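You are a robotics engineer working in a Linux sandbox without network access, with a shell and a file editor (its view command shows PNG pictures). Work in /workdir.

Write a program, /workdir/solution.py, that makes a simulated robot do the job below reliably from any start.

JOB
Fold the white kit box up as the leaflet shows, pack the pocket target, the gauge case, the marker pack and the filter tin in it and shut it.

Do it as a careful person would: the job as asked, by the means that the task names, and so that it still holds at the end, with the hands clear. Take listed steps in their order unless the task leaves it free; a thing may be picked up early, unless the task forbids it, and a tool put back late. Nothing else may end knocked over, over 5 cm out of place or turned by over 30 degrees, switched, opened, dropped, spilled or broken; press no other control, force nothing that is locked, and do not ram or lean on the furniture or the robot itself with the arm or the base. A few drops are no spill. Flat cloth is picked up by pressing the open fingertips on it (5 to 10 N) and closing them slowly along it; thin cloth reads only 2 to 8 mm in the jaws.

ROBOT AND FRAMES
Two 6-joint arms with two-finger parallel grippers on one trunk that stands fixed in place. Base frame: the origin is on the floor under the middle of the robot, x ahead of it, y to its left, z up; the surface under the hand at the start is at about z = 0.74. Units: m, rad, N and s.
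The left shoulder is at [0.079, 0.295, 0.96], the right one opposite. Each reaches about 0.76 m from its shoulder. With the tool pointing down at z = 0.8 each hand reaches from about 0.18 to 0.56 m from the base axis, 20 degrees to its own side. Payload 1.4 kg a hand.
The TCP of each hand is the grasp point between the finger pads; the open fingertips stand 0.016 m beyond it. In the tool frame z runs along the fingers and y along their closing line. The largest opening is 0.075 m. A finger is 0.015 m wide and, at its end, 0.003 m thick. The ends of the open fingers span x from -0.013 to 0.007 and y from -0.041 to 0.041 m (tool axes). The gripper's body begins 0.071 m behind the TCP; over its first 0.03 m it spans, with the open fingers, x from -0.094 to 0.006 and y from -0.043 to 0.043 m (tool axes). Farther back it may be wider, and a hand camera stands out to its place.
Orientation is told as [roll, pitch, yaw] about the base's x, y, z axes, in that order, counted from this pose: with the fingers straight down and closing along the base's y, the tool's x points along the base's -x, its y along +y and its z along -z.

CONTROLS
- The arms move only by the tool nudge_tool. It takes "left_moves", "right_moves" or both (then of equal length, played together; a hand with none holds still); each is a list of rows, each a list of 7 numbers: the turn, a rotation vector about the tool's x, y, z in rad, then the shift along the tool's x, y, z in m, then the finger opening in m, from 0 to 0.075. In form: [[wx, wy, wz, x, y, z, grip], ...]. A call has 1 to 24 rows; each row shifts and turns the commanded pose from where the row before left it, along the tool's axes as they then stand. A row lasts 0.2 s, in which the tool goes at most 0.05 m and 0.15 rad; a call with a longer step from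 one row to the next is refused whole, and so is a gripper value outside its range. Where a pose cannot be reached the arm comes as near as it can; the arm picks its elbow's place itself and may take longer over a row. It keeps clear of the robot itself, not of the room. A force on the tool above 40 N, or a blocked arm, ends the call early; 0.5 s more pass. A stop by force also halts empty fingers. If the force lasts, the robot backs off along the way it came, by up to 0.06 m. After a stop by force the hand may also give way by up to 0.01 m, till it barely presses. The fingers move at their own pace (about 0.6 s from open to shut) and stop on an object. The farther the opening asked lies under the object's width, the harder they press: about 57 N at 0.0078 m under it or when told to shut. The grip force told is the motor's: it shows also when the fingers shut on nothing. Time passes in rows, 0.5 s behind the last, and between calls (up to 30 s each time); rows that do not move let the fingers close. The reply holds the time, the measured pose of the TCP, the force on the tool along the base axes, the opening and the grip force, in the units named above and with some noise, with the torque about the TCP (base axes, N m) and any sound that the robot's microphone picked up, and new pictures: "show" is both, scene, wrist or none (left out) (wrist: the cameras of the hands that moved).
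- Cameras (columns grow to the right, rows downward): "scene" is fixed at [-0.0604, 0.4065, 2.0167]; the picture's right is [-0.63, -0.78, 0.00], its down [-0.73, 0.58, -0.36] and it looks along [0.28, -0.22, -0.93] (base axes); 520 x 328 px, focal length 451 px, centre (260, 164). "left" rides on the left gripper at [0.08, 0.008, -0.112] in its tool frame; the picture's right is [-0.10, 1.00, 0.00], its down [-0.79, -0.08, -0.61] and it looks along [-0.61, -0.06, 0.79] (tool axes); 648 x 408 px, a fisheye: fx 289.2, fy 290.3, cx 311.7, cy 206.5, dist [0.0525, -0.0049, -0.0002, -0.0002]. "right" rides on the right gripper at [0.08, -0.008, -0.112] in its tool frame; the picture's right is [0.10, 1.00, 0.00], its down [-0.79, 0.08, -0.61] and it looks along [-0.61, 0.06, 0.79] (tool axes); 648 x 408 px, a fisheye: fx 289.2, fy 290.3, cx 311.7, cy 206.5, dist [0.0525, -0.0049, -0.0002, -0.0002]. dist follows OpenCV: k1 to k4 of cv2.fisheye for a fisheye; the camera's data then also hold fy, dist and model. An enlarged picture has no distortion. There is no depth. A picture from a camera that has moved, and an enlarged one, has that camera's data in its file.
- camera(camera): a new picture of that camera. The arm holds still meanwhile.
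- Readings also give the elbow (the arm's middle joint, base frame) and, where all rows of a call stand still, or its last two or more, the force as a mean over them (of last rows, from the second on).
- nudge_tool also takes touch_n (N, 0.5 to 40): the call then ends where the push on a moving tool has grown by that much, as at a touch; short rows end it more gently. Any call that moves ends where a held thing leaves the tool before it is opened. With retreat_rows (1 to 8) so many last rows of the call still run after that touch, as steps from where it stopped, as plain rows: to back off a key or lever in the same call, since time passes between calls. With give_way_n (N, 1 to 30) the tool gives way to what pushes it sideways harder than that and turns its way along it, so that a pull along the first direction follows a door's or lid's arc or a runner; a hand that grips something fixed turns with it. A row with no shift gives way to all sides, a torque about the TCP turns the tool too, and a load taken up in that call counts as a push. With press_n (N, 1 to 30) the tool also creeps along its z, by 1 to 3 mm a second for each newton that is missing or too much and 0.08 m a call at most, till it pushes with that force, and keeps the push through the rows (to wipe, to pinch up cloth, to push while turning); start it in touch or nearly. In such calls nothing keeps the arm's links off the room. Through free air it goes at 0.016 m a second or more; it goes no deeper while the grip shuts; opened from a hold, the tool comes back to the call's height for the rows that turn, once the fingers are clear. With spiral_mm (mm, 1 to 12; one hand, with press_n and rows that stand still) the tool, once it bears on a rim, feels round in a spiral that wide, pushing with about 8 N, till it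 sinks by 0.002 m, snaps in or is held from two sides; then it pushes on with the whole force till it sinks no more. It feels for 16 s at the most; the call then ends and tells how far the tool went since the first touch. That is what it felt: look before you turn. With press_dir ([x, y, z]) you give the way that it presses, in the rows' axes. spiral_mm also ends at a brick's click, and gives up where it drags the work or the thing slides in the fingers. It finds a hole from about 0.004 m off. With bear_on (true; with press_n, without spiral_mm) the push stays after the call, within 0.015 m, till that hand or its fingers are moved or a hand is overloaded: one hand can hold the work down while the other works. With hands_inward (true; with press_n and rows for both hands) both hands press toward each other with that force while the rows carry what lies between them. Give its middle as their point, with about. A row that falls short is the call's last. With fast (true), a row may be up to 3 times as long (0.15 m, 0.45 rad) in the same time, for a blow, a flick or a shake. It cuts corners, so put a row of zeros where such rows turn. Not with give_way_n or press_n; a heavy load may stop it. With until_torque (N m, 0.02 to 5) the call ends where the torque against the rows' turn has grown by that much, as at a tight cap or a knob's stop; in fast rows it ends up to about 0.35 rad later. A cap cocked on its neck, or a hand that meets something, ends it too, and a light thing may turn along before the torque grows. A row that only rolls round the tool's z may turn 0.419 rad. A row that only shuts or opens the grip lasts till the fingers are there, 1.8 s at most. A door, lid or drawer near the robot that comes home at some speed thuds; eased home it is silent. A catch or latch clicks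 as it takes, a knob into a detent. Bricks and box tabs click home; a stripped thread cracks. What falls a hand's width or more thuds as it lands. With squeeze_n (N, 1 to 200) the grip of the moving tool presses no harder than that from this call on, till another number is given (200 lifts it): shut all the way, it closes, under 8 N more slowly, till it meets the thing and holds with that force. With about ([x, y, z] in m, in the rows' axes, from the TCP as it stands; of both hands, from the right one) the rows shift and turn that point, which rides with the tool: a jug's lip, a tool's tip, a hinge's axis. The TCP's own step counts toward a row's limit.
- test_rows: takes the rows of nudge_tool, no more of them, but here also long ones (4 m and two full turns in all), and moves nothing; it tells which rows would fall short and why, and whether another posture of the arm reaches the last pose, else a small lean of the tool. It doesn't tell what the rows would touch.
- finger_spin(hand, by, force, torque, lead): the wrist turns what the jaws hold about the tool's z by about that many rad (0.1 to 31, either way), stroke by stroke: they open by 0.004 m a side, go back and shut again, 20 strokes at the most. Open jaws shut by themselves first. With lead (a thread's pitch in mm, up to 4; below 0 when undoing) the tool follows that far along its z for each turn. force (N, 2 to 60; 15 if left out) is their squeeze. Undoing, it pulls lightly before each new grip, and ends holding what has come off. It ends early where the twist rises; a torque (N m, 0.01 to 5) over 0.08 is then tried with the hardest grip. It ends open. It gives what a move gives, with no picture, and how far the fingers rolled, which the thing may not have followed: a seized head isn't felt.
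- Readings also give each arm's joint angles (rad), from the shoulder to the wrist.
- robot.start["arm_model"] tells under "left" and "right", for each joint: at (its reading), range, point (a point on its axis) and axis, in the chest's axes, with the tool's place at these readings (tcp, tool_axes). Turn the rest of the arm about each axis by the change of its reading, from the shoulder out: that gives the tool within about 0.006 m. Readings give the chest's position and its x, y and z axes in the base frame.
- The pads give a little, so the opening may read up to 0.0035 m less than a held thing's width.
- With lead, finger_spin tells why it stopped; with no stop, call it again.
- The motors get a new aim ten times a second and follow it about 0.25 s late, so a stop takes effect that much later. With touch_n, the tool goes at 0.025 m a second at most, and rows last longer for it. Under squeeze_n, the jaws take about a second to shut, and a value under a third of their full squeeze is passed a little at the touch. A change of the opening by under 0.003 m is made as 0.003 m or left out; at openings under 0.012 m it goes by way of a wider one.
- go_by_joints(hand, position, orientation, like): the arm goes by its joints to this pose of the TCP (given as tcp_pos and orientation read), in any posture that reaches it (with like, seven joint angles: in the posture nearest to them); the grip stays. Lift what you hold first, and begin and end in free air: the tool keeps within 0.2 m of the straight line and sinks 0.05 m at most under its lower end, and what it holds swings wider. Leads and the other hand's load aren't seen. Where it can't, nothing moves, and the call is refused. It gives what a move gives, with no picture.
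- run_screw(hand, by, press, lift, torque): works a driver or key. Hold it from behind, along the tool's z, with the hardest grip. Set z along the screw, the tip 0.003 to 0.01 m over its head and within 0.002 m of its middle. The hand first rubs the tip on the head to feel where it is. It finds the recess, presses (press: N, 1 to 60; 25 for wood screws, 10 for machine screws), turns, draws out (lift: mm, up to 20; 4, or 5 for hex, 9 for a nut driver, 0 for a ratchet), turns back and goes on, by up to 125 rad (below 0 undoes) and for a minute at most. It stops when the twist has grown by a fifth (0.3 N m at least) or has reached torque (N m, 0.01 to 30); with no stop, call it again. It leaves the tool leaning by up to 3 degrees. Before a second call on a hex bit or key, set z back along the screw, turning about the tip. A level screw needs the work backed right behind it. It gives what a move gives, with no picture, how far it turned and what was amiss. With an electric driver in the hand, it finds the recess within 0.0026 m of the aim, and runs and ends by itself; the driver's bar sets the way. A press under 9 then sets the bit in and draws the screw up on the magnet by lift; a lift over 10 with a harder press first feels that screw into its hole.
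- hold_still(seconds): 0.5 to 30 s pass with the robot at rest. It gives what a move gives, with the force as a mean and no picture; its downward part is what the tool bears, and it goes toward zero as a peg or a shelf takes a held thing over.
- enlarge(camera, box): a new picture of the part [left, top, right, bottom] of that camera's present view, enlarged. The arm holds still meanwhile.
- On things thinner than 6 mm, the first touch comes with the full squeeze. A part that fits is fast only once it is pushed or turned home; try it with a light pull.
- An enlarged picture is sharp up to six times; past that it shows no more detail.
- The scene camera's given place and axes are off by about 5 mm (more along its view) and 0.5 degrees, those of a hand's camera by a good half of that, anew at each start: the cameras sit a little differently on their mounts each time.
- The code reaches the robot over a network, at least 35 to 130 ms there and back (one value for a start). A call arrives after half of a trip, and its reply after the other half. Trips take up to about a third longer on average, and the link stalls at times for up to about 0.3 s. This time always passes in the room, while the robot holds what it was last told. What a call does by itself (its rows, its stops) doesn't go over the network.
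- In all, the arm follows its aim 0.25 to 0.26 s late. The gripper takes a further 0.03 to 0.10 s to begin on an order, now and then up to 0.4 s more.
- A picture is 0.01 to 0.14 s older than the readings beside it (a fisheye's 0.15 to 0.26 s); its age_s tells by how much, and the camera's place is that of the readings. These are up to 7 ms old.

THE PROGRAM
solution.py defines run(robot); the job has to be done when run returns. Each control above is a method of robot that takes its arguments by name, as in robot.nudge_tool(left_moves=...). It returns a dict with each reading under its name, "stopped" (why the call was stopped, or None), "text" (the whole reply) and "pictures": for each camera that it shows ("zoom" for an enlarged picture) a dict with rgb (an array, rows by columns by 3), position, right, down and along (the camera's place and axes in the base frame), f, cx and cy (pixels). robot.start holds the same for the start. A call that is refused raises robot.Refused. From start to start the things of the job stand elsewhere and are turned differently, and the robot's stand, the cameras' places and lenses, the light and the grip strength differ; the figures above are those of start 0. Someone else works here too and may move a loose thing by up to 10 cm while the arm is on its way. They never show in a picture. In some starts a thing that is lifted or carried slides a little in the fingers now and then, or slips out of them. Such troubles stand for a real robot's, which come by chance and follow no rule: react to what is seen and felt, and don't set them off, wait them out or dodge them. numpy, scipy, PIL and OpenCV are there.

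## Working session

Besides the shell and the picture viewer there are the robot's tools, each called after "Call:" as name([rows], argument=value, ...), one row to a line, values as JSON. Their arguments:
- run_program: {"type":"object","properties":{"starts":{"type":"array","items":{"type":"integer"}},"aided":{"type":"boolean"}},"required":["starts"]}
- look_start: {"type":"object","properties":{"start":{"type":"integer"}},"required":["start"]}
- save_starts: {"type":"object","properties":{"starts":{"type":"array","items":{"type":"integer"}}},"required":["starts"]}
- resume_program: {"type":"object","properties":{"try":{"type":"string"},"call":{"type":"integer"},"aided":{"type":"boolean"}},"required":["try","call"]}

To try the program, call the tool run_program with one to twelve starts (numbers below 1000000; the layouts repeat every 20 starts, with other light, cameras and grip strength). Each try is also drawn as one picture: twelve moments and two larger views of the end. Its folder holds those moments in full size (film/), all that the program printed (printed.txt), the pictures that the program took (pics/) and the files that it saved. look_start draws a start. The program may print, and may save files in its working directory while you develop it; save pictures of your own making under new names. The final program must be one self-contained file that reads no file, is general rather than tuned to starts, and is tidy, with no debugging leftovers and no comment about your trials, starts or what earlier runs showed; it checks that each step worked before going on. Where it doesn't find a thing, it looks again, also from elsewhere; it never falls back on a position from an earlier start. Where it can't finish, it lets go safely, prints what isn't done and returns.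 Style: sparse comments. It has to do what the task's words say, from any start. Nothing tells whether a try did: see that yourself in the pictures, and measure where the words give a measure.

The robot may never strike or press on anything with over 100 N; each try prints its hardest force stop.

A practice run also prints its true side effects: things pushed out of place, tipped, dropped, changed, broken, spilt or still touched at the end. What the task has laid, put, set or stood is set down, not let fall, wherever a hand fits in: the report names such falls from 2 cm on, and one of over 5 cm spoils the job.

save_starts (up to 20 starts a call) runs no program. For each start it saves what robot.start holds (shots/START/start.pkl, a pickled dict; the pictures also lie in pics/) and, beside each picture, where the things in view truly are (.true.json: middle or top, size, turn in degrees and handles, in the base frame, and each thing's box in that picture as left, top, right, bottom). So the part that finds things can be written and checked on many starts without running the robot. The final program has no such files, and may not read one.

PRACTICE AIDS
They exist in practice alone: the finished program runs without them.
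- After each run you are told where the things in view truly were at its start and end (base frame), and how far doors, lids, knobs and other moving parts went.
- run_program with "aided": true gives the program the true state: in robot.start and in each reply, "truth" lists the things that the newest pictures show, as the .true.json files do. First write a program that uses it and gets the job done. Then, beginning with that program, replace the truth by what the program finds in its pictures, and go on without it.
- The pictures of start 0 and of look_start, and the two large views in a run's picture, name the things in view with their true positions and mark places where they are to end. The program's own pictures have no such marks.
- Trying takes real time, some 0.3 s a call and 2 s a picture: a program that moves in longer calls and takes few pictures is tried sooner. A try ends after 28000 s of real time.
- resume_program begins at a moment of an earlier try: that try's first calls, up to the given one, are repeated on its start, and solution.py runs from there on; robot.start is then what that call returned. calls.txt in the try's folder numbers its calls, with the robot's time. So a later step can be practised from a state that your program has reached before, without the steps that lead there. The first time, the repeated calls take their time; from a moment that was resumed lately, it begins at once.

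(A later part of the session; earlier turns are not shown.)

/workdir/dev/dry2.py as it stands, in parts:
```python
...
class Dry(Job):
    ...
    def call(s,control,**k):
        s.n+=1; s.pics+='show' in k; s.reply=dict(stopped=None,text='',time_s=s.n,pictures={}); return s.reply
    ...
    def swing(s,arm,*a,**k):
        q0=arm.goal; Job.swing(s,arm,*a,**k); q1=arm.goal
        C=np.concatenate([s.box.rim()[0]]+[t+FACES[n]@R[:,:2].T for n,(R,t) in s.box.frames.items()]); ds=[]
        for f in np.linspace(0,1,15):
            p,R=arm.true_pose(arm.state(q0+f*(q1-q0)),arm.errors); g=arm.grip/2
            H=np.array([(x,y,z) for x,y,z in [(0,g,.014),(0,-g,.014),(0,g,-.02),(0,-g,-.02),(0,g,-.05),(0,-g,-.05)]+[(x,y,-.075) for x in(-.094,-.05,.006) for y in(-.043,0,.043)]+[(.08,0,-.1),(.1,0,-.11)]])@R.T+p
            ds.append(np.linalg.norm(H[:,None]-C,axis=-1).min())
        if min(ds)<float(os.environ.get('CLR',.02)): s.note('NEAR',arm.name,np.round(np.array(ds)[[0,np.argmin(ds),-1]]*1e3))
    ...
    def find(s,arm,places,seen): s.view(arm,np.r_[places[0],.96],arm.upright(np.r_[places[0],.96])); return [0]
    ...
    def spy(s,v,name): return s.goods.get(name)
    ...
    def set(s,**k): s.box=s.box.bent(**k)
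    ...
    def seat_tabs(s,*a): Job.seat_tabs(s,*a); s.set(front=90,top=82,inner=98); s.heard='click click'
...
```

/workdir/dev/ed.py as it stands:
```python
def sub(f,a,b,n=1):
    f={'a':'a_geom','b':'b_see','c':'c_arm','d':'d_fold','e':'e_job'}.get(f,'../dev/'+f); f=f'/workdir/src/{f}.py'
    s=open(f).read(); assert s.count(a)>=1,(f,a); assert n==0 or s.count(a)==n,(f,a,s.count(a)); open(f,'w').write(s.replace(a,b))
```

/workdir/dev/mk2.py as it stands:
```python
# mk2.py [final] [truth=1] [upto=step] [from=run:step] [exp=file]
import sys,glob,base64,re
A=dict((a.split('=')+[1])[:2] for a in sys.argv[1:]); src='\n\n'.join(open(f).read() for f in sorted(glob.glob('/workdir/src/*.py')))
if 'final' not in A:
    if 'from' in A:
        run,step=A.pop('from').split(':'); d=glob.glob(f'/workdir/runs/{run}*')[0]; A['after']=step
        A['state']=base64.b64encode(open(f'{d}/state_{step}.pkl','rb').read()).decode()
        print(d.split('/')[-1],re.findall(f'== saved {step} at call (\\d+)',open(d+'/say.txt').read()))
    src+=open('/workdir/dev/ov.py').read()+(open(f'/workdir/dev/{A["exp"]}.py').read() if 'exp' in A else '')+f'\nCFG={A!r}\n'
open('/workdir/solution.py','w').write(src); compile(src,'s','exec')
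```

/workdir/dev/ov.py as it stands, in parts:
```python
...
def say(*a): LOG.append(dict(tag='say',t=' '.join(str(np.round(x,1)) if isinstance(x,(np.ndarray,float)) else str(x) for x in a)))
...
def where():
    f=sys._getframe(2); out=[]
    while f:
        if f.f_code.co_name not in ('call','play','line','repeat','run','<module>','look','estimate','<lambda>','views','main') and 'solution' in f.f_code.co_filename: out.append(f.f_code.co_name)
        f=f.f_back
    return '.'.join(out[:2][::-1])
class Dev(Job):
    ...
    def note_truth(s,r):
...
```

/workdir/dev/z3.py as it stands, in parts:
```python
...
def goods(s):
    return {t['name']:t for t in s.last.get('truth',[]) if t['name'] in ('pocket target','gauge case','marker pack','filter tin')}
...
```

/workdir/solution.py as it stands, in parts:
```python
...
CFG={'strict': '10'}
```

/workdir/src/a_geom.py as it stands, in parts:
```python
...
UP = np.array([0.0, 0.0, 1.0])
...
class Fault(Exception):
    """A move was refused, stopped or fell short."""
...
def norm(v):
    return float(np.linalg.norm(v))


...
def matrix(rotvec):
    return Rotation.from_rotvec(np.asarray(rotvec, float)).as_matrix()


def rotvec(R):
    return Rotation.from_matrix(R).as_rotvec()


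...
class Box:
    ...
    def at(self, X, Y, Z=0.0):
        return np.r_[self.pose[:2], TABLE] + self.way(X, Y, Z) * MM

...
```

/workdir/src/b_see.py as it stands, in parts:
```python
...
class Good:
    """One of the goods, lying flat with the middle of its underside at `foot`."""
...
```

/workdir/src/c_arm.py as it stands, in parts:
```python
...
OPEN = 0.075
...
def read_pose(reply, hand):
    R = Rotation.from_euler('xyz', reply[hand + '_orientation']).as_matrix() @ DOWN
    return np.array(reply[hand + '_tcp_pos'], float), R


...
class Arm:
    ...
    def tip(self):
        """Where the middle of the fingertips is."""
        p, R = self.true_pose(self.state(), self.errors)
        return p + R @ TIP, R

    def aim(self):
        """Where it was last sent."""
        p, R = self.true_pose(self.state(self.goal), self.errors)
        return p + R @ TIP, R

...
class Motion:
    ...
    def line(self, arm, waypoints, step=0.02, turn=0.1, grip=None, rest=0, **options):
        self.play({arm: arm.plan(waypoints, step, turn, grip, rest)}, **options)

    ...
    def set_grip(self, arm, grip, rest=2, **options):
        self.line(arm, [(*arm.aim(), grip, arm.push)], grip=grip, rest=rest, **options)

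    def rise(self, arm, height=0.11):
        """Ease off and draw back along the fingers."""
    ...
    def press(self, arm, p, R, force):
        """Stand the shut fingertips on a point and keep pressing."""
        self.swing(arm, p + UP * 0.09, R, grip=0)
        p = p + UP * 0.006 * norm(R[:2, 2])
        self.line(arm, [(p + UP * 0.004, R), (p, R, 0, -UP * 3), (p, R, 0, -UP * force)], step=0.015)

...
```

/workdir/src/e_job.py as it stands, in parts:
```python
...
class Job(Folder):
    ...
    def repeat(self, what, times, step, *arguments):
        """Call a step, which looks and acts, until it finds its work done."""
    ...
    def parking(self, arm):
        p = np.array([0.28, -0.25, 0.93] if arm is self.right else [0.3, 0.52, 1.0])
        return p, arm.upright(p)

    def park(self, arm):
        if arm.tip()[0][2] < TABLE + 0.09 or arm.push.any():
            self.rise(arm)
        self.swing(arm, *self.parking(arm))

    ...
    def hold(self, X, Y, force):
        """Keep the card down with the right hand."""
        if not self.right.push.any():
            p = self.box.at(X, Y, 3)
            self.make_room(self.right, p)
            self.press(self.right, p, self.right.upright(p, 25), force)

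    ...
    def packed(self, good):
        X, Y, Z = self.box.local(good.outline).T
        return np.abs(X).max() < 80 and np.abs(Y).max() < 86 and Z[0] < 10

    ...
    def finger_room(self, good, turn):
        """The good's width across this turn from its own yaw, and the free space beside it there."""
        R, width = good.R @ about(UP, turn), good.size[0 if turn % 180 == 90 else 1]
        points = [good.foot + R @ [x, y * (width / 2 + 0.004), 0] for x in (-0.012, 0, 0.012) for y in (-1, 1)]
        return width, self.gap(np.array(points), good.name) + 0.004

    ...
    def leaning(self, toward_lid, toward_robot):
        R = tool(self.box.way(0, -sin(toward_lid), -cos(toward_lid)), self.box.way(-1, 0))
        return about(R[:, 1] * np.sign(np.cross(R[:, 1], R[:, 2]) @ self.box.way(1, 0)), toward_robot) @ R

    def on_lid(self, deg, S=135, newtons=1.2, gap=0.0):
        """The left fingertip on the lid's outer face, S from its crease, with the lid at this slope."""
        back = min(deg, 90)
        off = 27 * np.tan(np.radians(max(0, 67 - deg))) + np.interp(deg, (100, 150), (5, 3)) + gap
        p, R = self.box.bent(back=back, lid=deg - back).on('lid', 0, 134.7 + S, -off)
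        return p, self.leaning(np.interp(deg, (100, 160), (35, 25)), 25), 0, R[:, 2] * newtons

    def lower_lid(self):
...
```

```bash
cd /workdir/dev; cat r.sh; for a in "106_start72 376 381" "106_start86 338 343" "106_start90 230 236" "106_start90 29 33" "106_start82 40 44" "106_start72 86 90" "106_start99 237 241"; do set -- $a; echo "## $a"; awk -v a=$2 -v b=$3 '/^  [0-9]/ && $1>=a && $1<=b' ../runs/$1/say.txt | cut -c1-230; done
```

```text
#!/bin/bash
# r.sh RUN a b [R]
awk "(\$1+0>=$2 && \$1+0<=$3)" /workdir/runs/$1*/say.txt | grep -vE "view.swing|swing   $" | if [ -z "$4" ]; then sed -E 's/ R\[[^]]*\] e\[[^]]*\] F\[[^]]*\] w\[[^]]*\] o[0-9.\/]*//'; else cat; fi | sed -E 's/^  ([0-9]+) [a-z_]+\./\1 /; s/!! stopped in (row [0-9]+).*/!! \1/; s/-0([] ])/0\1/g' | cut -c1-170; echo
## 106_start72 376 381
  376 park.swing L[-82 451 261] e[-0 -0 1] F[0 0 -2] w[1 1 0] o74.7/0   
  377 press.swing   
  378 press.swing R[-1 -3 93] e[-1 -3 0] F[0 0 0] w[0 1 -1] o0.0/38   
  379 hold.press R[-2 -3 8] e[1 -1 0] F[0 0 0] w[0 0 -0] o0.0/0   !! stopped in row 8 (right hand): the force on the tool passed its limit at 40 N (the readings are from after the stop); the commanded pose is now the me
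  380 recover.set_grip R[-2 -3 7] e[1 -1 -0] F[-0 -0 0] w[0 -0 -0] o20.0/0   
  381 recover.rise R[-32 -38 117] e[1 0 -5] F[-1 -1 2] w[-0 0 0] o20.0/0   
## 106_start86 338 343
  338 park.swing L[-101 450 260] e[-0 -1 -0] F[0 -0 0] w[0 0 -0] o74.5/0   
  339 press.swing   
  340 press.swing R[-1 1 91] e[-1 1 -2] F[-0 -1 2] w[0 0 -0] o0.0/44   
  341 hold.press R[-1 -2 8] e[1 -1 0] F[0 0 0] w[0 0 -0] o0.0/0   !! stopped in row 8 (right hand): the force on the tool passed its limit at 40 N (the readings are from after the stop); the commanded pose is now the me
  342 recover.set_grip R[-1 -2 8] e[1 -1 0] F[-0 -0 0] w[0 0 -0] o20.1/0   
  343 recover.rise R[-35 -38 119] e[-2 -2 -3] F[-0 -0 1] w[-0 0 0] o20.1/0   
## 106_start90 230 236
  230 view.swing L[12 -75 149] e[-0 1 -1] F[0 -0 0] w[0 0 0] o74.9/0   
  231 view.swing L[13 -77 148] e[0 -0 -2] F[0 0 1] w[0 -0 0] o74.9/0   
  232 take.swing   
  233 take.swing L[14 -191 56] e[-0 1 0] F[0 0 0] w[-0 -0 -0] o38.1/0   !! stopped in row 9 (left hand): the arm was blocked; the commanded pose is now the measured one
  234 recover.set_grip L[14 -191 56] e[-1 1 0] F[-0 -0 0] w[-0 -0 -0] o58.1/0 R[3 316 4] e[2 0 -1] F[-0 0 -8] w[0 -0 -0] o0.0/41   
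  235 recover.rise L[33 -190 108] e[-0 1 0] F[0 0 0] w[-0 -0 -0] o58.1/0 R[0 313 8] e[-1 -3 2] F[-0 0 -9] w[-0 1 -0] o0.0/42   !! stopped in row 3 (left hand): the arm was blocked; the commanded pose is now the measured one
  236 recover.rise R[2 315 6] e[2 2 -2] F[0 1 -3] w[0 -0 -0] o0.0/42   
## 106_start90 29 33
  29 lever.swing L[106 -10 72] e[1 -0 1] F[-0 -0 -1] w[0 -0 0] o74.9/0   
  30 pinch.lever L[110 -11 5] e[2 -1 -0] F[0 0 2] w[-0 0 0] o74.9/0   
  31 pinch.lever L[112 -12 1] e[4 -2 -1] F[-3 0 -25] w[0 -1 0] o74.9/0   
  32 pinch.lever L[112 -16 4] e[-0 -0 0] F[0 0 0] w[0 0 0] o71.7/0   !! stopped in row 2 (left hand): the force on the tool passed its limit at 40 N (the readings are from after the stop); the commanded pose is now the mea
  33 recover.set_grip L[111 -14 3] e[-1 1 -1] F[0 -0 1] w[1 0 0] o74.9/0   
## 106_start82 40 44
  40 take.swing   
  41 take.swing L[146 -10 56] e[0 0 -0] F[-0 0 -0] w[-0 -0 -0] o36.9/0   
  42 pinch.take L[126 -11 11] e[1 -1 -1] F[0 0 0] w[-0 -0 0] o36.9/0   
  43 pinch.take L[127 -12 7] e[0 1 -0] F[0 0 0] w[-0 0 -0] o17.3/1 sideR=11  !! stopped in row 3 (left hand): the force on the tool passed its limit at 40 N (the readings are from after the stop); the commanded pose is now the mea
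  44 recover.set_grip L[120 -11 12] e[-7 1 4] F[1 -0 0] w[0 2 0] o37.2/0   
## 106_start72 86 90
  86 take.swing   
  87 take.swing L[115 -11 58] e[-3 -1 4] F[-1 -1 -5] w[0 0 0] o60.8/0   
  88 pinch.take L[115 -11 7] e[1 -1 1] F[-0 -0 -1] w[0 0 0] o60.8/0   
  89 pinch.take L[118 -11 7] e[0 -1 0] F[0 0 0] w[0 0 0] o31.9/12 BOX[372 327 -180] sideR=21  !! stopped in row 6 (left hand): the force on the tool passed its limit at 40 N (the readings are from after the stop); the commanded po
  90 recover.set_grip L[118 -11 7] e[0 -0 -0] F[-0 -0 -1] w[0 -0 0] o52.0/0   
## 106_start99 237 241
  237 pinch.lever L[99 232 4] e[-1 2 -2] F[-0 -1 2] w[-0 0 0] o64.8/0   
  238 pinch.lever L[93 230 -2] e[-7 -0 -4] F[-3 -0 -21] w[-1 1 0] o64.8/0   
  239 pinch.lever L[93 229 -2] e[-4 -1 -3] F[-4 -0 -20] w[-1 0 0] o58.4/18   
  240 pinch.lever L[92 233 18] e[0 1 0] F[0 0 0] w[-0 -0 0] o35.2/0 wingR=10  !! stopped in row 6 (left hand): the arm was blocked (hand on something outside); the commanded pose is now the measured one
  241 recover.set_grip L[95 232 19] e[3 0 2] F[0 0 -0] w[-0 -0 0] o55.2/0   
```

```bash
cd /workdir/dev; grep -h "click" ../runs/106_*/say.txt | sed -E 's/ L\[.*\/[0-9]+//' | cut -c1-150; ./r.sh 106_start87 365 382 R; grep -n "click" ../runs/106_start83/calls.txt | head
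```

```text
  224 front.seat_tabs inner=92 top=89 click, click 
  263 front.seat_tabs inner=92 top=88 click, click 
  193 front.seat_tabs inner=99 top=82 click, click 
  285 front.seat_tabs inner=99 top=80 click, click 
  216 front.seat_tabs inner=98 top=82 click, click 
  209 front.seat_tabs inner=98 top=82 click, click 
  195 front.seat_tabs inner=96 top=85 click, click 
  305 front.seat_tabs inner=99 top=82 click, click 
  206 front.seat_tabs inner=100 top=81 click, click 
365 reach_for R[-53 -140 72] e[-1 -1 -1] F[0 0 0] w[0 0 0] o59.8/0   
366 reach_for R[-52 -140 36] e[-1 0 -1] F[0 0 -1] w[-1 0 0] o59.8/0   
367 put R[-53 -140 7] e[-2 0 -1] F[0 0 0] w[-1 0 0] o59.8/0   
368 set_grip R[-53 -141 5] e[-2 -1 -3] F[0 0 3] w[0 0 0] o43.3/26   
369 put R[-47 -115 67] e[1 -1 0] F[0 0 0] w[0 0 0] o0.0/23 pocke[347 -83 752 -89 0]  !! row 5
370 set_grip R[-48 -116 67] e[0 -1 0] F[0 0 0] w[0 0 0] o20.1/0   
371 rise R[-49 -117 123] e[-1 -1 1] F[0 0 0] w[0 0 0] o20.1/0   
375 swing R[-49 -136 88] e[-1 2 -1] F[0 0 1] w[0 0 0] o60.0/0   
376 reach_for R[-49 -136 73] e[-2 2 -1] F[0 0 0] w[0 0 0] o60.0/0   
377 reach_for R[-51 -138 35] e[-3 1 -1] F[0 0 1] w[0 0 0] o60.0/0   
378 put R[-49 -138 7] e[-2 1 -2] F[0 0 1] w[0 0 0] o60.0/0   
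379 set_grip R[-50 -139 6] e[-2 0 -2] F[0 0 2] w[-1 0 0] o43.5/27   
380 put R[-42 -28 66] e[-1 0 -2] F[0 0 2] w[0 0 0] o43.5/27 pocke[352 30 812 -90 1]  
381 put R[-43 -29 5] e[-2 -1 -3] F[0 0 1] w[0 0 0] o43.5/27 pocke[350 28 751 -90 0]  
382 set_grip R[-44 -29 4] e[-3 -1 -4] F[0 0 3] w[0 0 0] o55.4/0   
```

```bash
cd /workdir/dev; python3 - <<'E'
from ed import sub
# every step may be repeated; a good that fell is set down again; lid retry from half shut
sub('e',"""        self.goods, self.looked, self.taken_from, self.too_flat = {}, None, None, 12
""","""        self.goods, self.set_down, self.taken_from = {}, set(), None
        self.looked, self.too_flat, self.seatings = None, 12, 0
""")
sub('e',"""        self.swing(arm, *self.parking(arm))

    def make_room""","""        self.swing(arm, *self.parking(arm))
        return True

    def make_room""")
sub('e',"""    def survey(self):
        \"\"\"Find the blank, calibrate both arms on it and map the free part of the mat.\"\"\"
""","""    def get_bearings(self):
        \"\"\"Find the blank, calibrate both arms on it and map the free part of the mat.\"\"\"
""")
sub('e',"""        self.spy(seen[-1], None)

""","""        self.spy(seen[-1], None)
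        return True

    def survey(self):
        self.repeat('the table is not surveyed', 4, self.get_bearings)

""")
sub('e',"""        self.park(right)
        shots = self.find(left""","""        self.park(right)
        self.rise(left)
        shots = self.find(left""")
sub('e',"""        if box['front'] > 80 and self.heard.count('click') > 1:
""","""        if box['front'] > 80 and (self.heard.count('click') > 1 or self.seatings > 2):
""")
sub('e',"""            self.heard = ''
""","""            self.heard, self.seatings = '', 0
""")
sub('e',"""            self.seat_tabs()
""","""            self.seat_tabs()
            self.seatings += 1
""")
sub('e',"""20, self.front)
        self.park(self.right)
""","""20, self.front)
        self.repeat('the right hand is not clear', 3, self.park, self.right)
""")
sub('e',"""        if self.packed(good):
            return True
        if not (plan""","""        # One that fell into the box is taken up and set down again, where the fingers fit.
        if self.packed(good) and (name in self.set_down or max(self.finger_room(good, turn)[1] for turn in (0, 90)) < 0.01):
            return True
        if not (plan""")
sub('e',"""        self.taken_from, self.goods[name] = None, Good(name, q - UP * 0.0055, 0)
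""","""        self.taken_from, self.goods[name] = None, Good(name, q - UP * 0.0055, 0)
        self.set_down.add(name)
""")
sub('e',"""is not in the box', 8, self.put""","""is not in the box', 10, self.put""")
sub('e',"""    def lower_lid(self):
        left, right, box = self.left, self.right, self.box
        first = box['back'] + box['lid']
""","""    def lower_lid(self):
        \"\"\"Push the lid over with the left fingertip, while the right holds the base down as long as it has room.\"\"\"
        left, right, box = self.left, self.right, self.box
        first = min(box['back'] + box['lid'], 155)
""")
sub('e',"""        self.press(right, box.at(lane, -3), self.leaning(-42, 10), 10)
""","""        if first < 100:
            self.press(right, box.at(lane, -3), self.leaning(-42, 10), 10)
        else:
            self.park(right)
""")
sub('e',"""        self.line(left, [self.on_lid(deg) for deg in np.linspace(first, 120, 12)], rest=1)
        p, R = right.tip()[0], right.aim()[1]
        self.line(right, [(p, R, 0, -UP * 2), (box.at(lane, -30, 45), R), (box.at(0, -60, 70), R),
                          (box.at(0, -150, 85), R)])
        self.swing(right, box.at(0, -150, 86), self.leaning(-30, 15))
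        self.line(left, [self.on_lid(deg, S, 160 / S) for deg, S in ((130, 130), (140, 120), (150, 110), (160, 110))],
                  step=0.01, rest=1)
""","""        if first < 100:
            self.line(left, [self.on_lid(deg) for deg in np.linspace(first, 120, 12)], rest=1)
            p, R = right.tip()[0], right.aim()[1]
            self.line(right, [(p, R, 0, -UP * 2), (box.at(lane, -30, 45), R), (box.at(0, -60, 70), R),
                              (box.at(0, -150, 85), R)])
        self.swing(right, box.at(0, -150, 86), self.leaning(-30, 15), grip=0)
        stages = (115, 135), (130, 130), (140, 120), (150, 110), (160, 110)
        self.line(left, [self.on_lid(deg, S, 160 / S) for deg, S in stages[first < 100:] if deg > first], step=0.01, rest=1)
""")
sub('e',"""        self.repeat('the lid is not shut', 2, self.lid)
        self.park(self.right)
""","""        self.repeat('the lid is not shut', 8, self.lid)
        for arm in self.arms:
            self.repeat(f'the {arm.name} hand is not clear', 3, self.park, arm)
""")
sub('e',"self.hold(0, 0, 12)","self.hold(0, 0, 10)")
sub('ov',"""        try: r=Job.call(s,control,**k)
        except Fault as e: say('REFUSED',control,e); raise
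""","""        if not hasattr(s,'rng'): s.rng=np.random.default_rng(int(s.robot.start['pictures']['left']['rgb'].sum()))
        try:
            mv=[a for a in s.arms if a.name+'_moves' in k]; w=where()
            pr=float(CFG.get('chaos',0))*(8 if re.search('roll_in|seat_tabs|lower_lid|tuck_flap|lift_lid|raise_front',w) else 1)*(s.robot.n>24)
            if mv and 'show' not in k and s.rng.random()<pr and not w.startswith('recover'):
                n=s.rng.integers(1,len(k[mv[0].name+'_moves'])+1); k=dict(k); cmd={a:a.command for a in s.arms}; G={a:a.grip for a in s.arms}
                for a in mv:
                    k[a.name+'_moves']=k[a.name+'_moves'][:n]; p,R=a.command
                    for m in k[a.name+'_moves']: p,R=p+R@m[3:6],R@matrix(m[:3])
                    cmd[a]=p,R; G[a]=m[6]
                r=Job.call(s,control,**k); rows={}
                for a in s.arms:
                    (p,R),(q,Q)=cmd[a],read_pose(r,a.name); rows[a.name+'_moves']=[]
                    for f in (.5,1):
                        d,w_=R.T@(q-p)*f,rotvec(R.T@Q)*f; d*=min(1,.049/max(norm(d),1e-9)); w_*=min(1,.148/max(norm(w_),1e-9))
                        rows[a.name+'_moves'].append([*map(float,w_),*map(float,d),float(np.clip(G[a],0,OPEN))]); p,R=p+R@d,R@matrix(w_)
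                s.note_truth(r); keep={a.name+x:r[a.name+x] for a in s.arms for x in('_tcp_pos','_orientation')}
                r=Job.call(s,control,**rows); r=s.reply={**r,**keep,'stopped':r['stopped'] or f'stopped in row {n}: CHAOS'}
            else: r=Job.call(s,control,**k)
        except Fault as e: say('REFUSED',control,e); raise
""")
sub('ov',"s.too_flat=12; s.setbacks=0;","s.too_flat=12; s.setbacks=0; s.seatings=0; s.set_down=set();")
sub('ov',"if k not in('robot',","if k not in('rng','robot',")
sub('ov',"""    def recover(s,fault):
""","""    def line(s,arm,wp,*a,**k):
        if CFG.get('drop') and s.taken_from and sys._getframe(1).f_code.co_name=='put' and k.get('step')==.025 and s.rng.random()<float(CFG['drop']):
            f=s.rng.choice([.3,.6,.8,1,1]); Job.line(s,arm,[wp[0],(wp[0][0]+f*(wp[1][0]-wp[0][0]),wp[1][1])],*a,**k)
            s.set_grip(arm,.07,rest=3,loose=True); s.set_grip(arm,0,rest=4,loose=True); raise Fault(f'DROP {f}')
        return Job.line(s,arm,wp,*a,**k)
    def recover(s,fault):
""")
E
grep -n "def \|Job\.\(survey\)" dry2.py | head -3; ./py dry2.py shut 3 12; python3 mk2.py strict=40 chaos=0.006 drop=0.2
```

```text
10:    def call(s,control,**k):
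12:    def play(s,plans,**k):
21:    def swing(s,arm,*a,**k):
3 ok 526 144; 12 ok 511 138; 
```

```bash
cd /workdir/dev; python3 - <<'E'
from ed import sub
sub('e',"""        self.rise(left)
        shots = self.find(left""","""        shots = self.find(left""")
E
python3 mk2.py strict=40 chaos=0.006 drop=0.2
```

```text
(no output)
```

Call:
run_program(starts=[104,109,111,114,115,116,113,117,101,103,107,108], aided=true)

```text
start 104: the program ran to its end; ended at 1224 s after 504 calls; force stops 2, the hardest at 40 N; side effects: kit box lid is still touched; picture: runs/107_start104/film.png
truly, at the start (base frame, m): white kit box middle [0.483, 0.223, 0.741], turned 173.0 degrees; pocket target middle [0.393, -0.184, 0.752], turned -90.0 degrees; white kit box inside top [0.483, 0.221, 0.743], turned 173.0 degrees; gauge case middle [0.393, -0.26, 0.754], turned -90.0 degrees; marker pack middle [0.497, -0.184, 0.753], turned -90.0 degrees; filter tin middle [0.497, -0.26, 0.753], turned -90.0 degrees; white kit box right back ear middle [0.355, 0.128, 0.741], turned to 0.0 degrees (shut 90.0, open 0.0); white kit box right lid wing middle [0.351, 0.018, 0.741], turned to 0.0 degrees (shut 90.0, open 0.0); white kit box right side middle [0.368, 0.237, 0.741], turned to 0.0 degrees (shut 90.0, open 0.0); white kit box back wall middle [0.469, 0.113, 0.741], turned to -0.0 degrees (shut 90.0, open 0.0); white kit box lid middle [0.456, 0.008, 0.741], turned to 0.0 degrees (shut 90.0, open 0.0); white kit box lid flap middle [0.443, -0.092, 0.741], turned to 0.0 degrees (shut 90.0, open 0.0); white kit box right front ear middle [0.382, 0.349, 0.741], turned to -0.0 degrees (shut 90.0, open 0.0); white kit box left back ear middle [0.584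, 0.099, 0.741], turned to 0.0 degrees (shut 90.0, open 0.0); white kit box left lid wing middle [0.56, -0.008, 0.741], turned to 0.0 degrees (shut 90.0, open 0.0); white kit box front wall middle [0.497, 0.333, 0.741], turned to -0.0 degrees (shut 90.0, open 0.0)
truly, at the end (base frame, m): white kit box middle [0.38, 0.062, 0.741], turned -1.0 degrees; pocket target middle [0.34, 0.031, 0.751], turned -92.0 degrees; white kit box inside top [0.38, 0.063, 0.743], turned -1.0 degrees; gauge case middle [0.34, 0.094, 0.753], turned -91.0 degrees; marker pack middle [0.428, 0.095, 0.752], turned -91.0 degrees; filter tin middle [0.431, 0.027, 0.752], turned -92.0 degrees; white kit box lid flap middle [0.38, 0.05, 0.937], turned to 48.6 degrees (shut 90.0, open 0.0); white kit box lid middle [0.381, 0.108, 0.861], turned to 28.3 degrees (shut 90.0, open 0.0); white kit box wall top middle [0.378, -0.022, 0.79], turned to 85.5 degrees (shut 90.0, open 0.0); white kit box front wall middle [0.378, -0.025, 0.766], turned to 89.4 degrees (shut 90.0, open 0.0); white kit box left lid wing middle [0.295, 0.093, 0.855], turned to 93.4 degrees (shut 90.0, open 0.0); white kit box inner wall middle [0.378, -0.018, 0.766], turned to 93.6 degrees (shut 90.0, open 0.0); white kit box right lid wing middle [0.466, 0.088, 0.855], turned to 95.4 degrees (shut 90.0, open 0.0); white kit box back wall middle [0.382, 0.148, 0.766], turned to 90.5 degrees (shut 90.0, open 0.0); white kit box left back ear middle [0.318, 0.146, 0.765], turned to 90.0 degrees (shut 90.0, open 0.0); kit goods tray middle [0.445, -0.223, 0.746], turned -90.0 degrees
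truly, parts that move: white kit box right back ear turns from 90 (shut) to 0 (open) degrees: 0 at the start, -24.7 to 155 on the way, 89.7 at the end; white kit box right lid wing turns from 90 (shut) to 0 (open) degrees: 0 at the start, 0 to 170.7 on the way, 95.4 at the end; white kit box right side turns from 90 (shut) to 0 (open) degrees: 0 at the start, 0 to 146.7 on the way, 89.8 at the end; white kit box back wall turns from 90 (shut) to 0 (open) degrees: -0 at the start, -0.7 to 90.5 on the way, 90.5 at the end; white kit box lid turns from 90 (shut) to 0 (open) degrees: 0 at the start, -0.2 to 28.9 on the way, 28.3 at the end; white kit box lid flap turns from 90 (shut) to 0 (open) degrees: 0 at the start, -0.1 to 128 on the way, 48.6 at the end; white kit box right front ear turns from 90 (shut) to 0 (open) degrees: -0 at the start, -24.3 to 155.3 on the way, 89.6 at the end; white kit box left back ear turns from 90 (shut) to 0 (open) degrees: 0 at the start, -40.6 to 154.8 on the way, 90 at the end

start 109: the program ran to its end; ended at 1418 s after 689 calls; force stops 2, the hardest at 40 N; side effects: none; picture: runs/107_start109/film.png
truly, at the start (base frame, m): white kit box middle [0.413, 0.218, 0.741], turned -171.0 degrees; pocket target middle [0.343, -0.184, 0.752], turned -90.0 degrees; white kit box inside top [0.414, 0.216, 0.743], turned -171.0 degrees; gauge case middle [0.343, -0.26, 0.754], turned -90.0 degrees; marker pack middle [0.447, -0.184, 0.753], turned -90.0 degrees; filter tin middle [0.447, -0.26, 0.753], turned -90.0 degrees; kit goods tray middle [0.395, -0.222, 0.746], turned -90.0 degrees; white kit box lid flap middle [0.465, -0.095, 0.741], turned to 0.0 degrees (shut 90.0, open 0.0); white kit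 box right back ear middle [0.317, 0.09, 0.741], turned to 0.0 degrees (shut 90.0, open 0.0); white kit box right lid wing middle [0.345, -0.016, 0.741], turned to 0.0 degrees (shut 90.0, open 0.0); white kit box right side middle [0.299, 0.199, 0.741], turned to 0.0 degrees (shut 90.0, open 0.0); white kit box lid middle [0.449, 0.005, 0.741], turned to 0.0 degrees (shut 90.0, open 0.0); white kit box back wall middle [0.431, 0.109, 0.741], turned to -0.0 degrees (shut 90.0, open 0.0); white kit box right front ear middle [0.281, 0.31, 0.741], turned to -0.0 degrees (shut 90.0, open 0.0); white kit box left lid wing middle [0.553, 0.019, 0.741], turned to 0.0 degrees (shut 90.0, open 0.0); white kit box front wall middle [0.395, 0.327, 0.741], turned to -0.0 degrees (shut 90.0, open 0.0)
truly, at the end (base frame, m): white kit box middle [0.385, 0.324, 0.741], turned -179.0 degrees; pocket target middle [0.343, -0.184, 0.752], turned -90.0 degrees; white kit box inside top [0.385, 0.322, 0.743], turned -179.0 degrees; gauge case middle [0.343, -0.26, 0.754], turned -90.0 degrees; marker pack middle [0.447, -0.184, 0.753], turned -90.0 degrees; filter tin middle [0.447, -0.26, 0.753], turned -90.0 degrees; white kit box inner wall middle [0.383, 0.419, 0.795], turned to 78.5 degrees (shut 90.0, open 0.0); white kit box right front ear middle [0.32, 0.404, 0.767], turned to 92.0 degrees (shut 90.0, open 0.0); white kit box wall top middle [0.383, 0.44, 0.783], turned to 28.1 degrees (shut 90.0, open 0.0); white kit box front wall middle [0.383, 0.425, 0.761], turned to 52.2 degrees (shut 90.0, open 0.0); white kit box right side middle [0.293, 0.322, 0.766], turned to 87.7 degrees (shut 90.0, open 0.0); white kit box lid flap middle [0.393, 0.007, 0.742], turned to -0.0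 degrees (shut 90.0, open 0.0); white kit box left front ear middle [0.445, 0.408, 0.765], turned to 90.7 degrees (shut 90.0, open 0.0); white kit box lid middle [0.39, 0.108, 0.742], turned to -0.0 degrees (shut 90.0, open 0.0); white kit box right lid wing middle [0.285, 0.102, 0.742], turned to 0.1 degrees (shut 90.0, open 0.0); white kit box right back ear middle [0.322, 0.238, 0.767], turned to 87.8 degrees (shut 90.0, open 0.0)
truly, parts that move: white kit box lid flap turns from 90 (shut) to 0 (open) degrees: 0 at the start, -0.1 to 5.2 on the way, -0 at the end; white kit box right back ear turns from 90 (shut) to 0 (open) degrees: 0 at the start, -27.2 to 154.8 on the way, 87.8 at the end; white kit box right lid wing turns from 90 (shut) to 0 (open) degrees: 0 at the start, 0 to 0.3 on the way, 0.1 at the end; white kit box right side turns from 90 (shut) to 0 (open) degrees: 0 at the start, 0 to 147.5 on the way, 87.7 at the end; white kit box lid turns from 90 (shut) to 0 (open) degrees: 0 at the start, -0.5 to 3.2 on the way, -0 at the end; white kit box back wall turns from 90 (shut) to 0 (open) degrees: -0 at the start, -0.9 to 0.2 on the way, -0.1 at the end; white kit box right front ear turns from 90 (shut) to 0 (open) degrees: -0 at the start, -26.8 to 154.9 on the way, 92 at the end; white kit box left lid wing turns from 90 (shut) to 0 (open) degrees: 0 at the start, 0 to 0.2 on the way, 0.1 at the end
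Not done: the tabs of the front wall are not in

start 111: the program ran to its end; ended at 1146 s after 508 calls; force stops 2, the hardest at 40 N; side effects: none; picture: runs/107_start111/film.png
truly, at the start (base frame, m): white kit box middle [0.432, 0.195, 0.741], turned 169.0 degrees; pocket target middle [0.393, -0.234, 0.752], turned -90.0 degrees; white kit box inside top [0.432, 0.193, 0.743], turned 169.0 degrees; gauge case middle [0.393, -0.31, 0.754], turned -90.0 degrees; marker pack middle [0.497, -0.234, 0.753], turned -90.0 degrees; filter tin middle [0.497, -0.31, 0.753], turned -90.0 degrees; white kit box right lid wing middle [0.287, -0.001, 0.741], turned to 0.0 degrees (shut 90.0, open 0.0); white kit box right back ear middle [0.298, 0.108, 0.741], turned to 0.0 degrees (shut 90.0, open 0.0); kit goods tray middle [0.445, -0.272, 0.746], turned -90.0 degrees; white kit box lid middle [0.391, -0.018, 0.741], turned to 0.0 degrees (shut 90.0, open 0.0); white kit box back wall middle [0.411, 0.086, 0.741], turned to -0.0 degrees (shut 90.0, open 0.0); white kit box lid flap middle [0.372, -0.117, 0.741], turned to 0.0 degrees (shut 90.0, open 0.0); white kit box right side middle [0.319, 0.217, 0.741], turned to 0.0 degrees (shut 90.0, open 0.0); white kit box left lid wing middle [0.495, -0.041, 0.741], turned to 0.0 degrees (shut 90.0, open 0.0); white kit box left back ear middle [0.525, 0.065, 0.741], turned to 0.0 degrees (shut 90.0, open 0.0); white kit box right front ear middle [0.34, 0.327, 0.741], turned to -0.0 degrees (shut 90.0, open 0.0)
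truly, at the end (base frame, m): white kit box middle [0.434, 0.321, 0.741], turned 171.0 degrees; pocket target middle [0.393, -0.234, 0.752], turned -90.0 degrees; white kit box inside top [0.434, 0.319, 0.743], turned 171.0 degrees; gauge case middle [0.393, -0.31, 0.754], turned -90.0 degrees; marker pack middle [0.497, -0.234, 0.753], turned -90.0 degrees; filter tin middle [0.497, -0.31, 0.753], turned -90.0 degrees; white kit box inner wall middle [0.453, 0.435, 0.809], turned to 40.4 degrees (shut 90.0, open 0.0); white kit box wall top middle [0.454, 0.437, 0.782], turned to 6.4 degrees (shut 90.0, open 0.0); white kit box right front ear middle [0.377, 0.419, 0.774], turned to 82.4 degrees (shut 90.0, open 0.0); white kit box front wall middle [0.451, 0.421, 0.761], turned to 52.1 degrees (shut 90.0, open 0.0); white kit box lid flap middle [0.383, 0.008, 0.742], turned to -0.0 degrees (shut 90.0, open 0.0); white kit box left front ear middle [0.51, 0.393, 0.766], turned to 88.7 degrees (shut 90.0, open 0.0); white kit box right side middle [0.336, 0.337, 0.764], turned to 69.3 degrees (shut 90.0, open 0.0); white kit box left side middle [0.525, 0.306, 0.766], turned to 89.8 degrees (shut 90.0, open 0.0); white kit box lid middle [0.399, 0.107, 0.742], turned to -0.0 degrees (shut 90.0, open 0.0); white kit box right lid wing middle [0.294, 0.121, 0.742], turned to 0.3 degrees (shut 90.0, open 0.0)
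truly, parts that move: white kit box right lid wing turns from 90 (shut) to 0 (open) degrees: 0 at the start, 0 to 0.4 on the way, 0.3 at the end; white kit box right back ear turns from 90 (shut) to 0 (open) degrees: 0 at the start, -19.1 to 155.1 on the way, 88.1 at the end; white kit box lid turns from 90 (shut) to 0 (open) degrees: 0 at the start, -1.9 to 0.7 on the way, -0 at the end; white kit box back wall turns from 90 (shut) to 0 (open) degrees: -0 at the start, -1 to 0.1 on the way, 0 at the end; white kit box lid flap turns from 90 (shut) to 0 (open) degrees: 0 at the start, -2.4 to 0.8 on the way, -0 at the end; white kit box right side turns from 90 (shut) to 0 (open) degrees: 0 at the start, 0 to 144.6 on the way, 69.3 at the end; white kit box left lid wing turns from 90 (shut) to 0 (open) degrees: 0 at the start, 0 to 7.2 on the way, 1.2 at the end; white kit box left back ear turns from 90 (shut) to 0 (open) degrees: 0 at the start, -75.4 to 153.9 on the way, 88 at the end
Not done: the tabs of the front wall are not in

start 114: the program ran to its end; ended at 1345 s after 628 calls; force stops 0; side effects: none; picture: runs/107_start114/film.png
truly, at the start (base frame, m): white kit box middle [0.406, 0.166, 0.741], turned 173.0 degrees; pocket target middle [0.343, -0.234, 0.752], turned -90.0 degrees; white kit box inside top [0.405, 0.165, 0.743], turned 173.0 degrees; gauge case middle [0.343, -0.31, 0.754], turned -90.0 degrees; marker pack middle [0.447, -0.234, 0.753], turned -90.0 degrees; filter tin middle [0.447, -0.31, 0.753], turned -90.0 degrees; white kit box right back ear middle [0.278, 0.071, 0.741], turned to 0.0 degrees (shut 90.0, open 0.0); white kit box right lid wing middle [0.275, -0.039, 0.741], turned to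 0.0 degrees (shut 90.0, open 0.0); white kit box right side middle [0.291, 0.18, 0.741], turned to 0.0 degrees (shut 90.0, open 0.0); white kit box back wall middle [0.393, 0.056, 0.741], turned to -0.0 degrees (shut 90.0, open 0.0); white kit box lid middle [0.38, -0.048, 0.741], turned to 0.0 degrees (shut 90.0, open 0.0); white kit box lid flap middle [0.368, -0.149, 0.741], turned to 0.0 degrees (shut 90.0, open 0.0); white kit box right front ear middle [0.304, 0.292, 0.741], turned to -0.0 degrees (shut 90.0, open 0.0); white kit box left back ear middle [0.507, 0.044, 0.741], turned to 0.0 degrees (shut 90.0, open 0.0); white kit box left lid wing middle [0.485, -0.064, 0.741], turned to 0.0 degrees (shut 90.0, open 0.0); white kit box front wall middle [0.419, 0.277, 0.741], turned to -0.0 degrees (shut 90.0, open 0.0)
truly, at the end (base frame, m): white kit box middle [0.372, 0.313, 0.741], turned -180.0 degrees; pocket target middle [0.343, -0.234, 0.752], turned -90.0 degrees; white kit box inside top [0.372, 0.311, 0.743], turned -180.0 degrees; gauge case middle [0.343, -0.31, 0.754], turned -90.0 degrees; marker pack middle [0.447, -0.234, 0.753], turned -90.0 degrees; white kit box inner wall middle [0.371, 0.406, 0.792], turned to 79.5 degrees (shut 90.0, open 0.0); white kit box wall top middle [0.371, 0.429, 0.783], turned to 35.4 degrees (shut 90.0, open 0.0); white kit box right front ear middle [0.31, 0.395, 0.765], turned to 92.5 degrees (shut 90.0, open 0.0); white kit box front wall middle [0.371, 0.415, 0.761], turned to 52.2 degrees (shut 90.0, open 0.0); white kit box right side middle [0.281, 0.313, 0.766], turned to 91.9 degrees (shut 90.0, open 0.0); white kit box lid flap middle [0.373, -0.004, 0.742], turned to -0.0 degrees (shut 90.0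, open 0.0); white kit box left front ear middle [0.433, 0.396, 0.765], turned to 90.9 degrees (shut 90.0, open 0.0); white kit box left side middle [0.462, 0.314, 0.766], turned to 91.9 degrees (shut 90.0, open 0.0); white kit box right back ear middle [0.309, 0.229, 0.765], turned to 87.9 degrees (shut 90.0, open 0.0); white kit box lid middle [0.373, 0.097, 0.742], turned to -0.0 degrees (shut 90.0, open 0.0); white kit box right lid wing middle [0.267, 0.093, 0.742], turned to 0.1 degrees (shut 90.0, open 0.0)
truly, parts that move: white kit box right back ear turns from 90 (shut) to 0 (open) degrees: 0 at the start, -55.7 to 155.1 on the way, 87.9 at the end; white kit box right lid wing turns from 90 (shut) to 0 (open) degrees: 0 at the start, 0 to 0.3 on the way, 0.1 at the end; white kit box right side turns from 90 (shut) to 0 (open) degrees: 0 at the start, 0 to 157 on the way, 91.9 at the end; white kit box back wall turns from 90 (shut) to 0 (open) degrees: -0 at the start, -1.8 to 0.1 on the way, -0 at the end; white kit box lid turns from 90 (shut) to 0 (open) degrees: 0 at the start, -1.3 to 3.4 on the way, -0 at the end; white kit box lid flap turns from 90 (shut) to 0 (open) degrees: 0 at the start, -0.1 to 5.4 on the way, -0 at the end; white kit box right front ear turns from 90 (shut) to 0 (open) degrees: -0 at the start, -55.4 to 155.5 on the way, 92.5 at the end; white kit box left back ear turns from 90 (shut) to 0 (open) degrees: 0 at the start, -73.8 to 154.6 on the way, 88.5 at the end
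Not done: the tabs of the front wall are not in

start 115: the program ran to its end; ended at 1374 s after 613 calls; force stops 2, the hardest at 40 N; side effects: none; picture: runs/107_start115/film.png
truly, at the start (base frame, m): white kit box middle [0.436, 0.157, 0.741], turned 168.0 degrees; pocket target middle [0.393, -0.234, 0.752], turned -90.0 degrees; white kit box inside top [0.436, 0.156, 0.743], turned 168.0 degrees; gauge case middle [0.393, -0.31, 0.754], turned -90.0 degrees; marker pack middle [0.497, -0.234, 0.753], turned -90.0 degrees; filter tin middle [0.497, -0.31, 0.753], turned -90.0 degrees; white kit box right back ear middle [0.301, 0.073, 0.741], turned to 0.0 degrees (shut 90.0, open 0.0); white kit box right lid wing middle [0.288, -0.036, 0.741], turned to 0.0 degrees (shut 90.0, open 0.0); white kit box right side middle [0.323, 0.181, 0.741], turned to 0.0 degrees (shut 90.0, open 0.0); white kit box back wall middle [0.413, 0.049, 0.741], turned to -0.0 degrees (shut 90.0, open 0.0); white kit box lid middle [0.392, -0.054, 0.741], turned to 0.0 degrees (shut 90.0, open 0.0); white kit box lid flap middle [0.371, -0.153, 0.741], turned to 0.0 degrees (shut 90.0, open 0.0); kit goods tray middle [0.445, -0.272, 0.746], turned -90.0 degrees; white kit box right front ear middle [0.346, 0.291, 0.741], turned to -0.0 degrees (shut 90.0, open 0.0); white kit box left lid wing middle [0.495, -0.079, 0.741], turned to 0.0 degrees (shut 90.0, open 0.0); white kit box left back ear middle [0.527, 0.026, 0.741], turned to 0.0 degrees (shut 90.0, open 0.0)
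truly, at the end (base frame, m): white kit box middle [0.334, 0.068, 0.742], turned 4.0 degrees; pocket target middle [0.393, -0.234, 0.752], turned -90.0 degrees; white kit box inside top [0.334, 0.07, 0.743], turned 4.0 degrees; gauge case middle [0.393, -0.31, 0.754], turned -90.0 degrees; marker pack middle [0.497, -0.234, 0.753], turned -90.0 degrees; filter tin middle [0.497, -0.31, 0.753], turned -90.0 degrees; white kit box left lid wing middle [0.212, 0.279, 0.742], turned to 0.2 degrees (shut 90.0, open 0.0); white kit box lid middle [0.318, 0.284, 0.741], turned to 0.0 degrees (shut 90.0, open 0.0); white kit box left back ear middle [0.264, 0.147, 0.765], turned to 88.0 degrees (shut 90.0, open 0.0); white kit box lid flap middle [0.31, 0.385, 0.742], turned to 0.3 degrees (shut 90.0, open 0.0); white kit box back wall middle [0.326, 0.179, 0.742], turned to -0.0 degrees (shut 90.0, open 0.0); white kit box right lid wing middle [0.402, 0.293, 0.76], turned to 98.4 degrees (shut 90.0, open 0.0); white kit box right back ear middle [0.392, 0.157, 0.765], turned to 88.2 degrees (shut 90.0, open 0.0); white kit box left side middle [0.243, 0.062, 0.766], turned to 90.6 degrees (shut 90.0, open 0.0); kit goods tray middle [0.445, -0.272, 0.746], turned -90.0 degrees; white kit box wall top middle [0.34, -0.015, 0.79], turned to 88.4 degrees (shut 90.0, open 0.0)
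truly, parts that move: white kit box right back ear turns from 90 (shut) to 0 (open) degrees: 0 at the start, -59.3 to 155.3 on the way, 88.2 at the end; white kit box right lid wing turns from 90 (shut) to 0 (open) degrees: 0 at the start, 0 to 172 on the way, 98.4 at the end; white kit box right side turns from 90 (shut) to 0 (open) degrees: 0 at the start, 0 to 158.2 on the way, 90.3 at the end; white kit box back wall turns from 90 (shut) to 0 (open) degrees: -0 at the start, -1.6 to 0.4 on the way, -0 at the end; white kit box lid turns from 90 (shut) to 0 (open) degrees: 0 at the start, -0.3 to 0.8 on the way, 0 at the end; white kit box lid flap turns from 90 (shut) to 0 (open) degrees: 0 at the start, -0.1 to 0.8 on the way, 0.3 at the end; white kit box right front ear turns from 90 (shut) to 0 (open) degrees: -0 at the start, -59 to 155.1 on the way, 89.6 at the end; white kit box left lid wing turns from 90 (shut) to 0 (open) degrees: 0 at the start, 0 to 0.2 on the way, 0.2 at the end
Not done: a wing does not stand

start 116: the program ran to its end; ended at 1562 s after 683 calls; force stops 2, the hardest at 40 N; side effects: kit box lid is still touched; picture: runs/107_start116/film.png
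truly, at the start (base frame, m): white kit box middle [0.455, 0.169, 0.741], turned 169.0 degrees; pocket target middle [0.343, -0.234, 0.752], turned -90.0 degrees; white kit box inside top [0.455, 0.168, 0.743], turned 169.0 degrees; gauge case middle [0.343, -0.31, 0.754], turned -90.0 degrees; marker pack middle [0.447, -0.234, 0.753], turned -90.0 degrees; filter tin middle [0.447, -0.31, 0.753], turned -90.0 degrees; white kit box right lid wing middle [0.309, -0.025, 0.741], turned to 0.0 degrees (shut 90.0, open 0.0); white kit box right back ear middle [0.321, 0.084, 0.741], turned to 0.0 degrees (shut 90.0, open 0.0); white kit box lid middle [0.413, -0.043, 0.741], turned to 0.0 degrees (shut 90.0, open 0.0); white kit box back wall middle [0.434, 0.061, 0.741], turned to -0.0 degrees (shut 90.0, open 0.0); white kit box right side middle [0.342, 0.192, 0.741], turned to 0.0 degrees (shut 90.0, open 0.0); kit goods tray middle [0.395, -0.272, 0.746], turned -90.0 degrees; white kit box lid flap middle [0.393, -0.142, 0.741], turned to 0.0 degrees (shut 90.0, open 0.0); white kit box left lid wing middle [0.516, -0.067, 0.741], turned to 0.0 degrees (shut 90.0, open 0.0); white kit box left back ear middle [0.547, 0.039, 0.741], turned to 0.0 degrees (shut 90.0, open 0.0); white kit box right front ear middle [0.364, 0.302, 0.741], turned to -0.0 degrees (shut 90.0, open 0.0)
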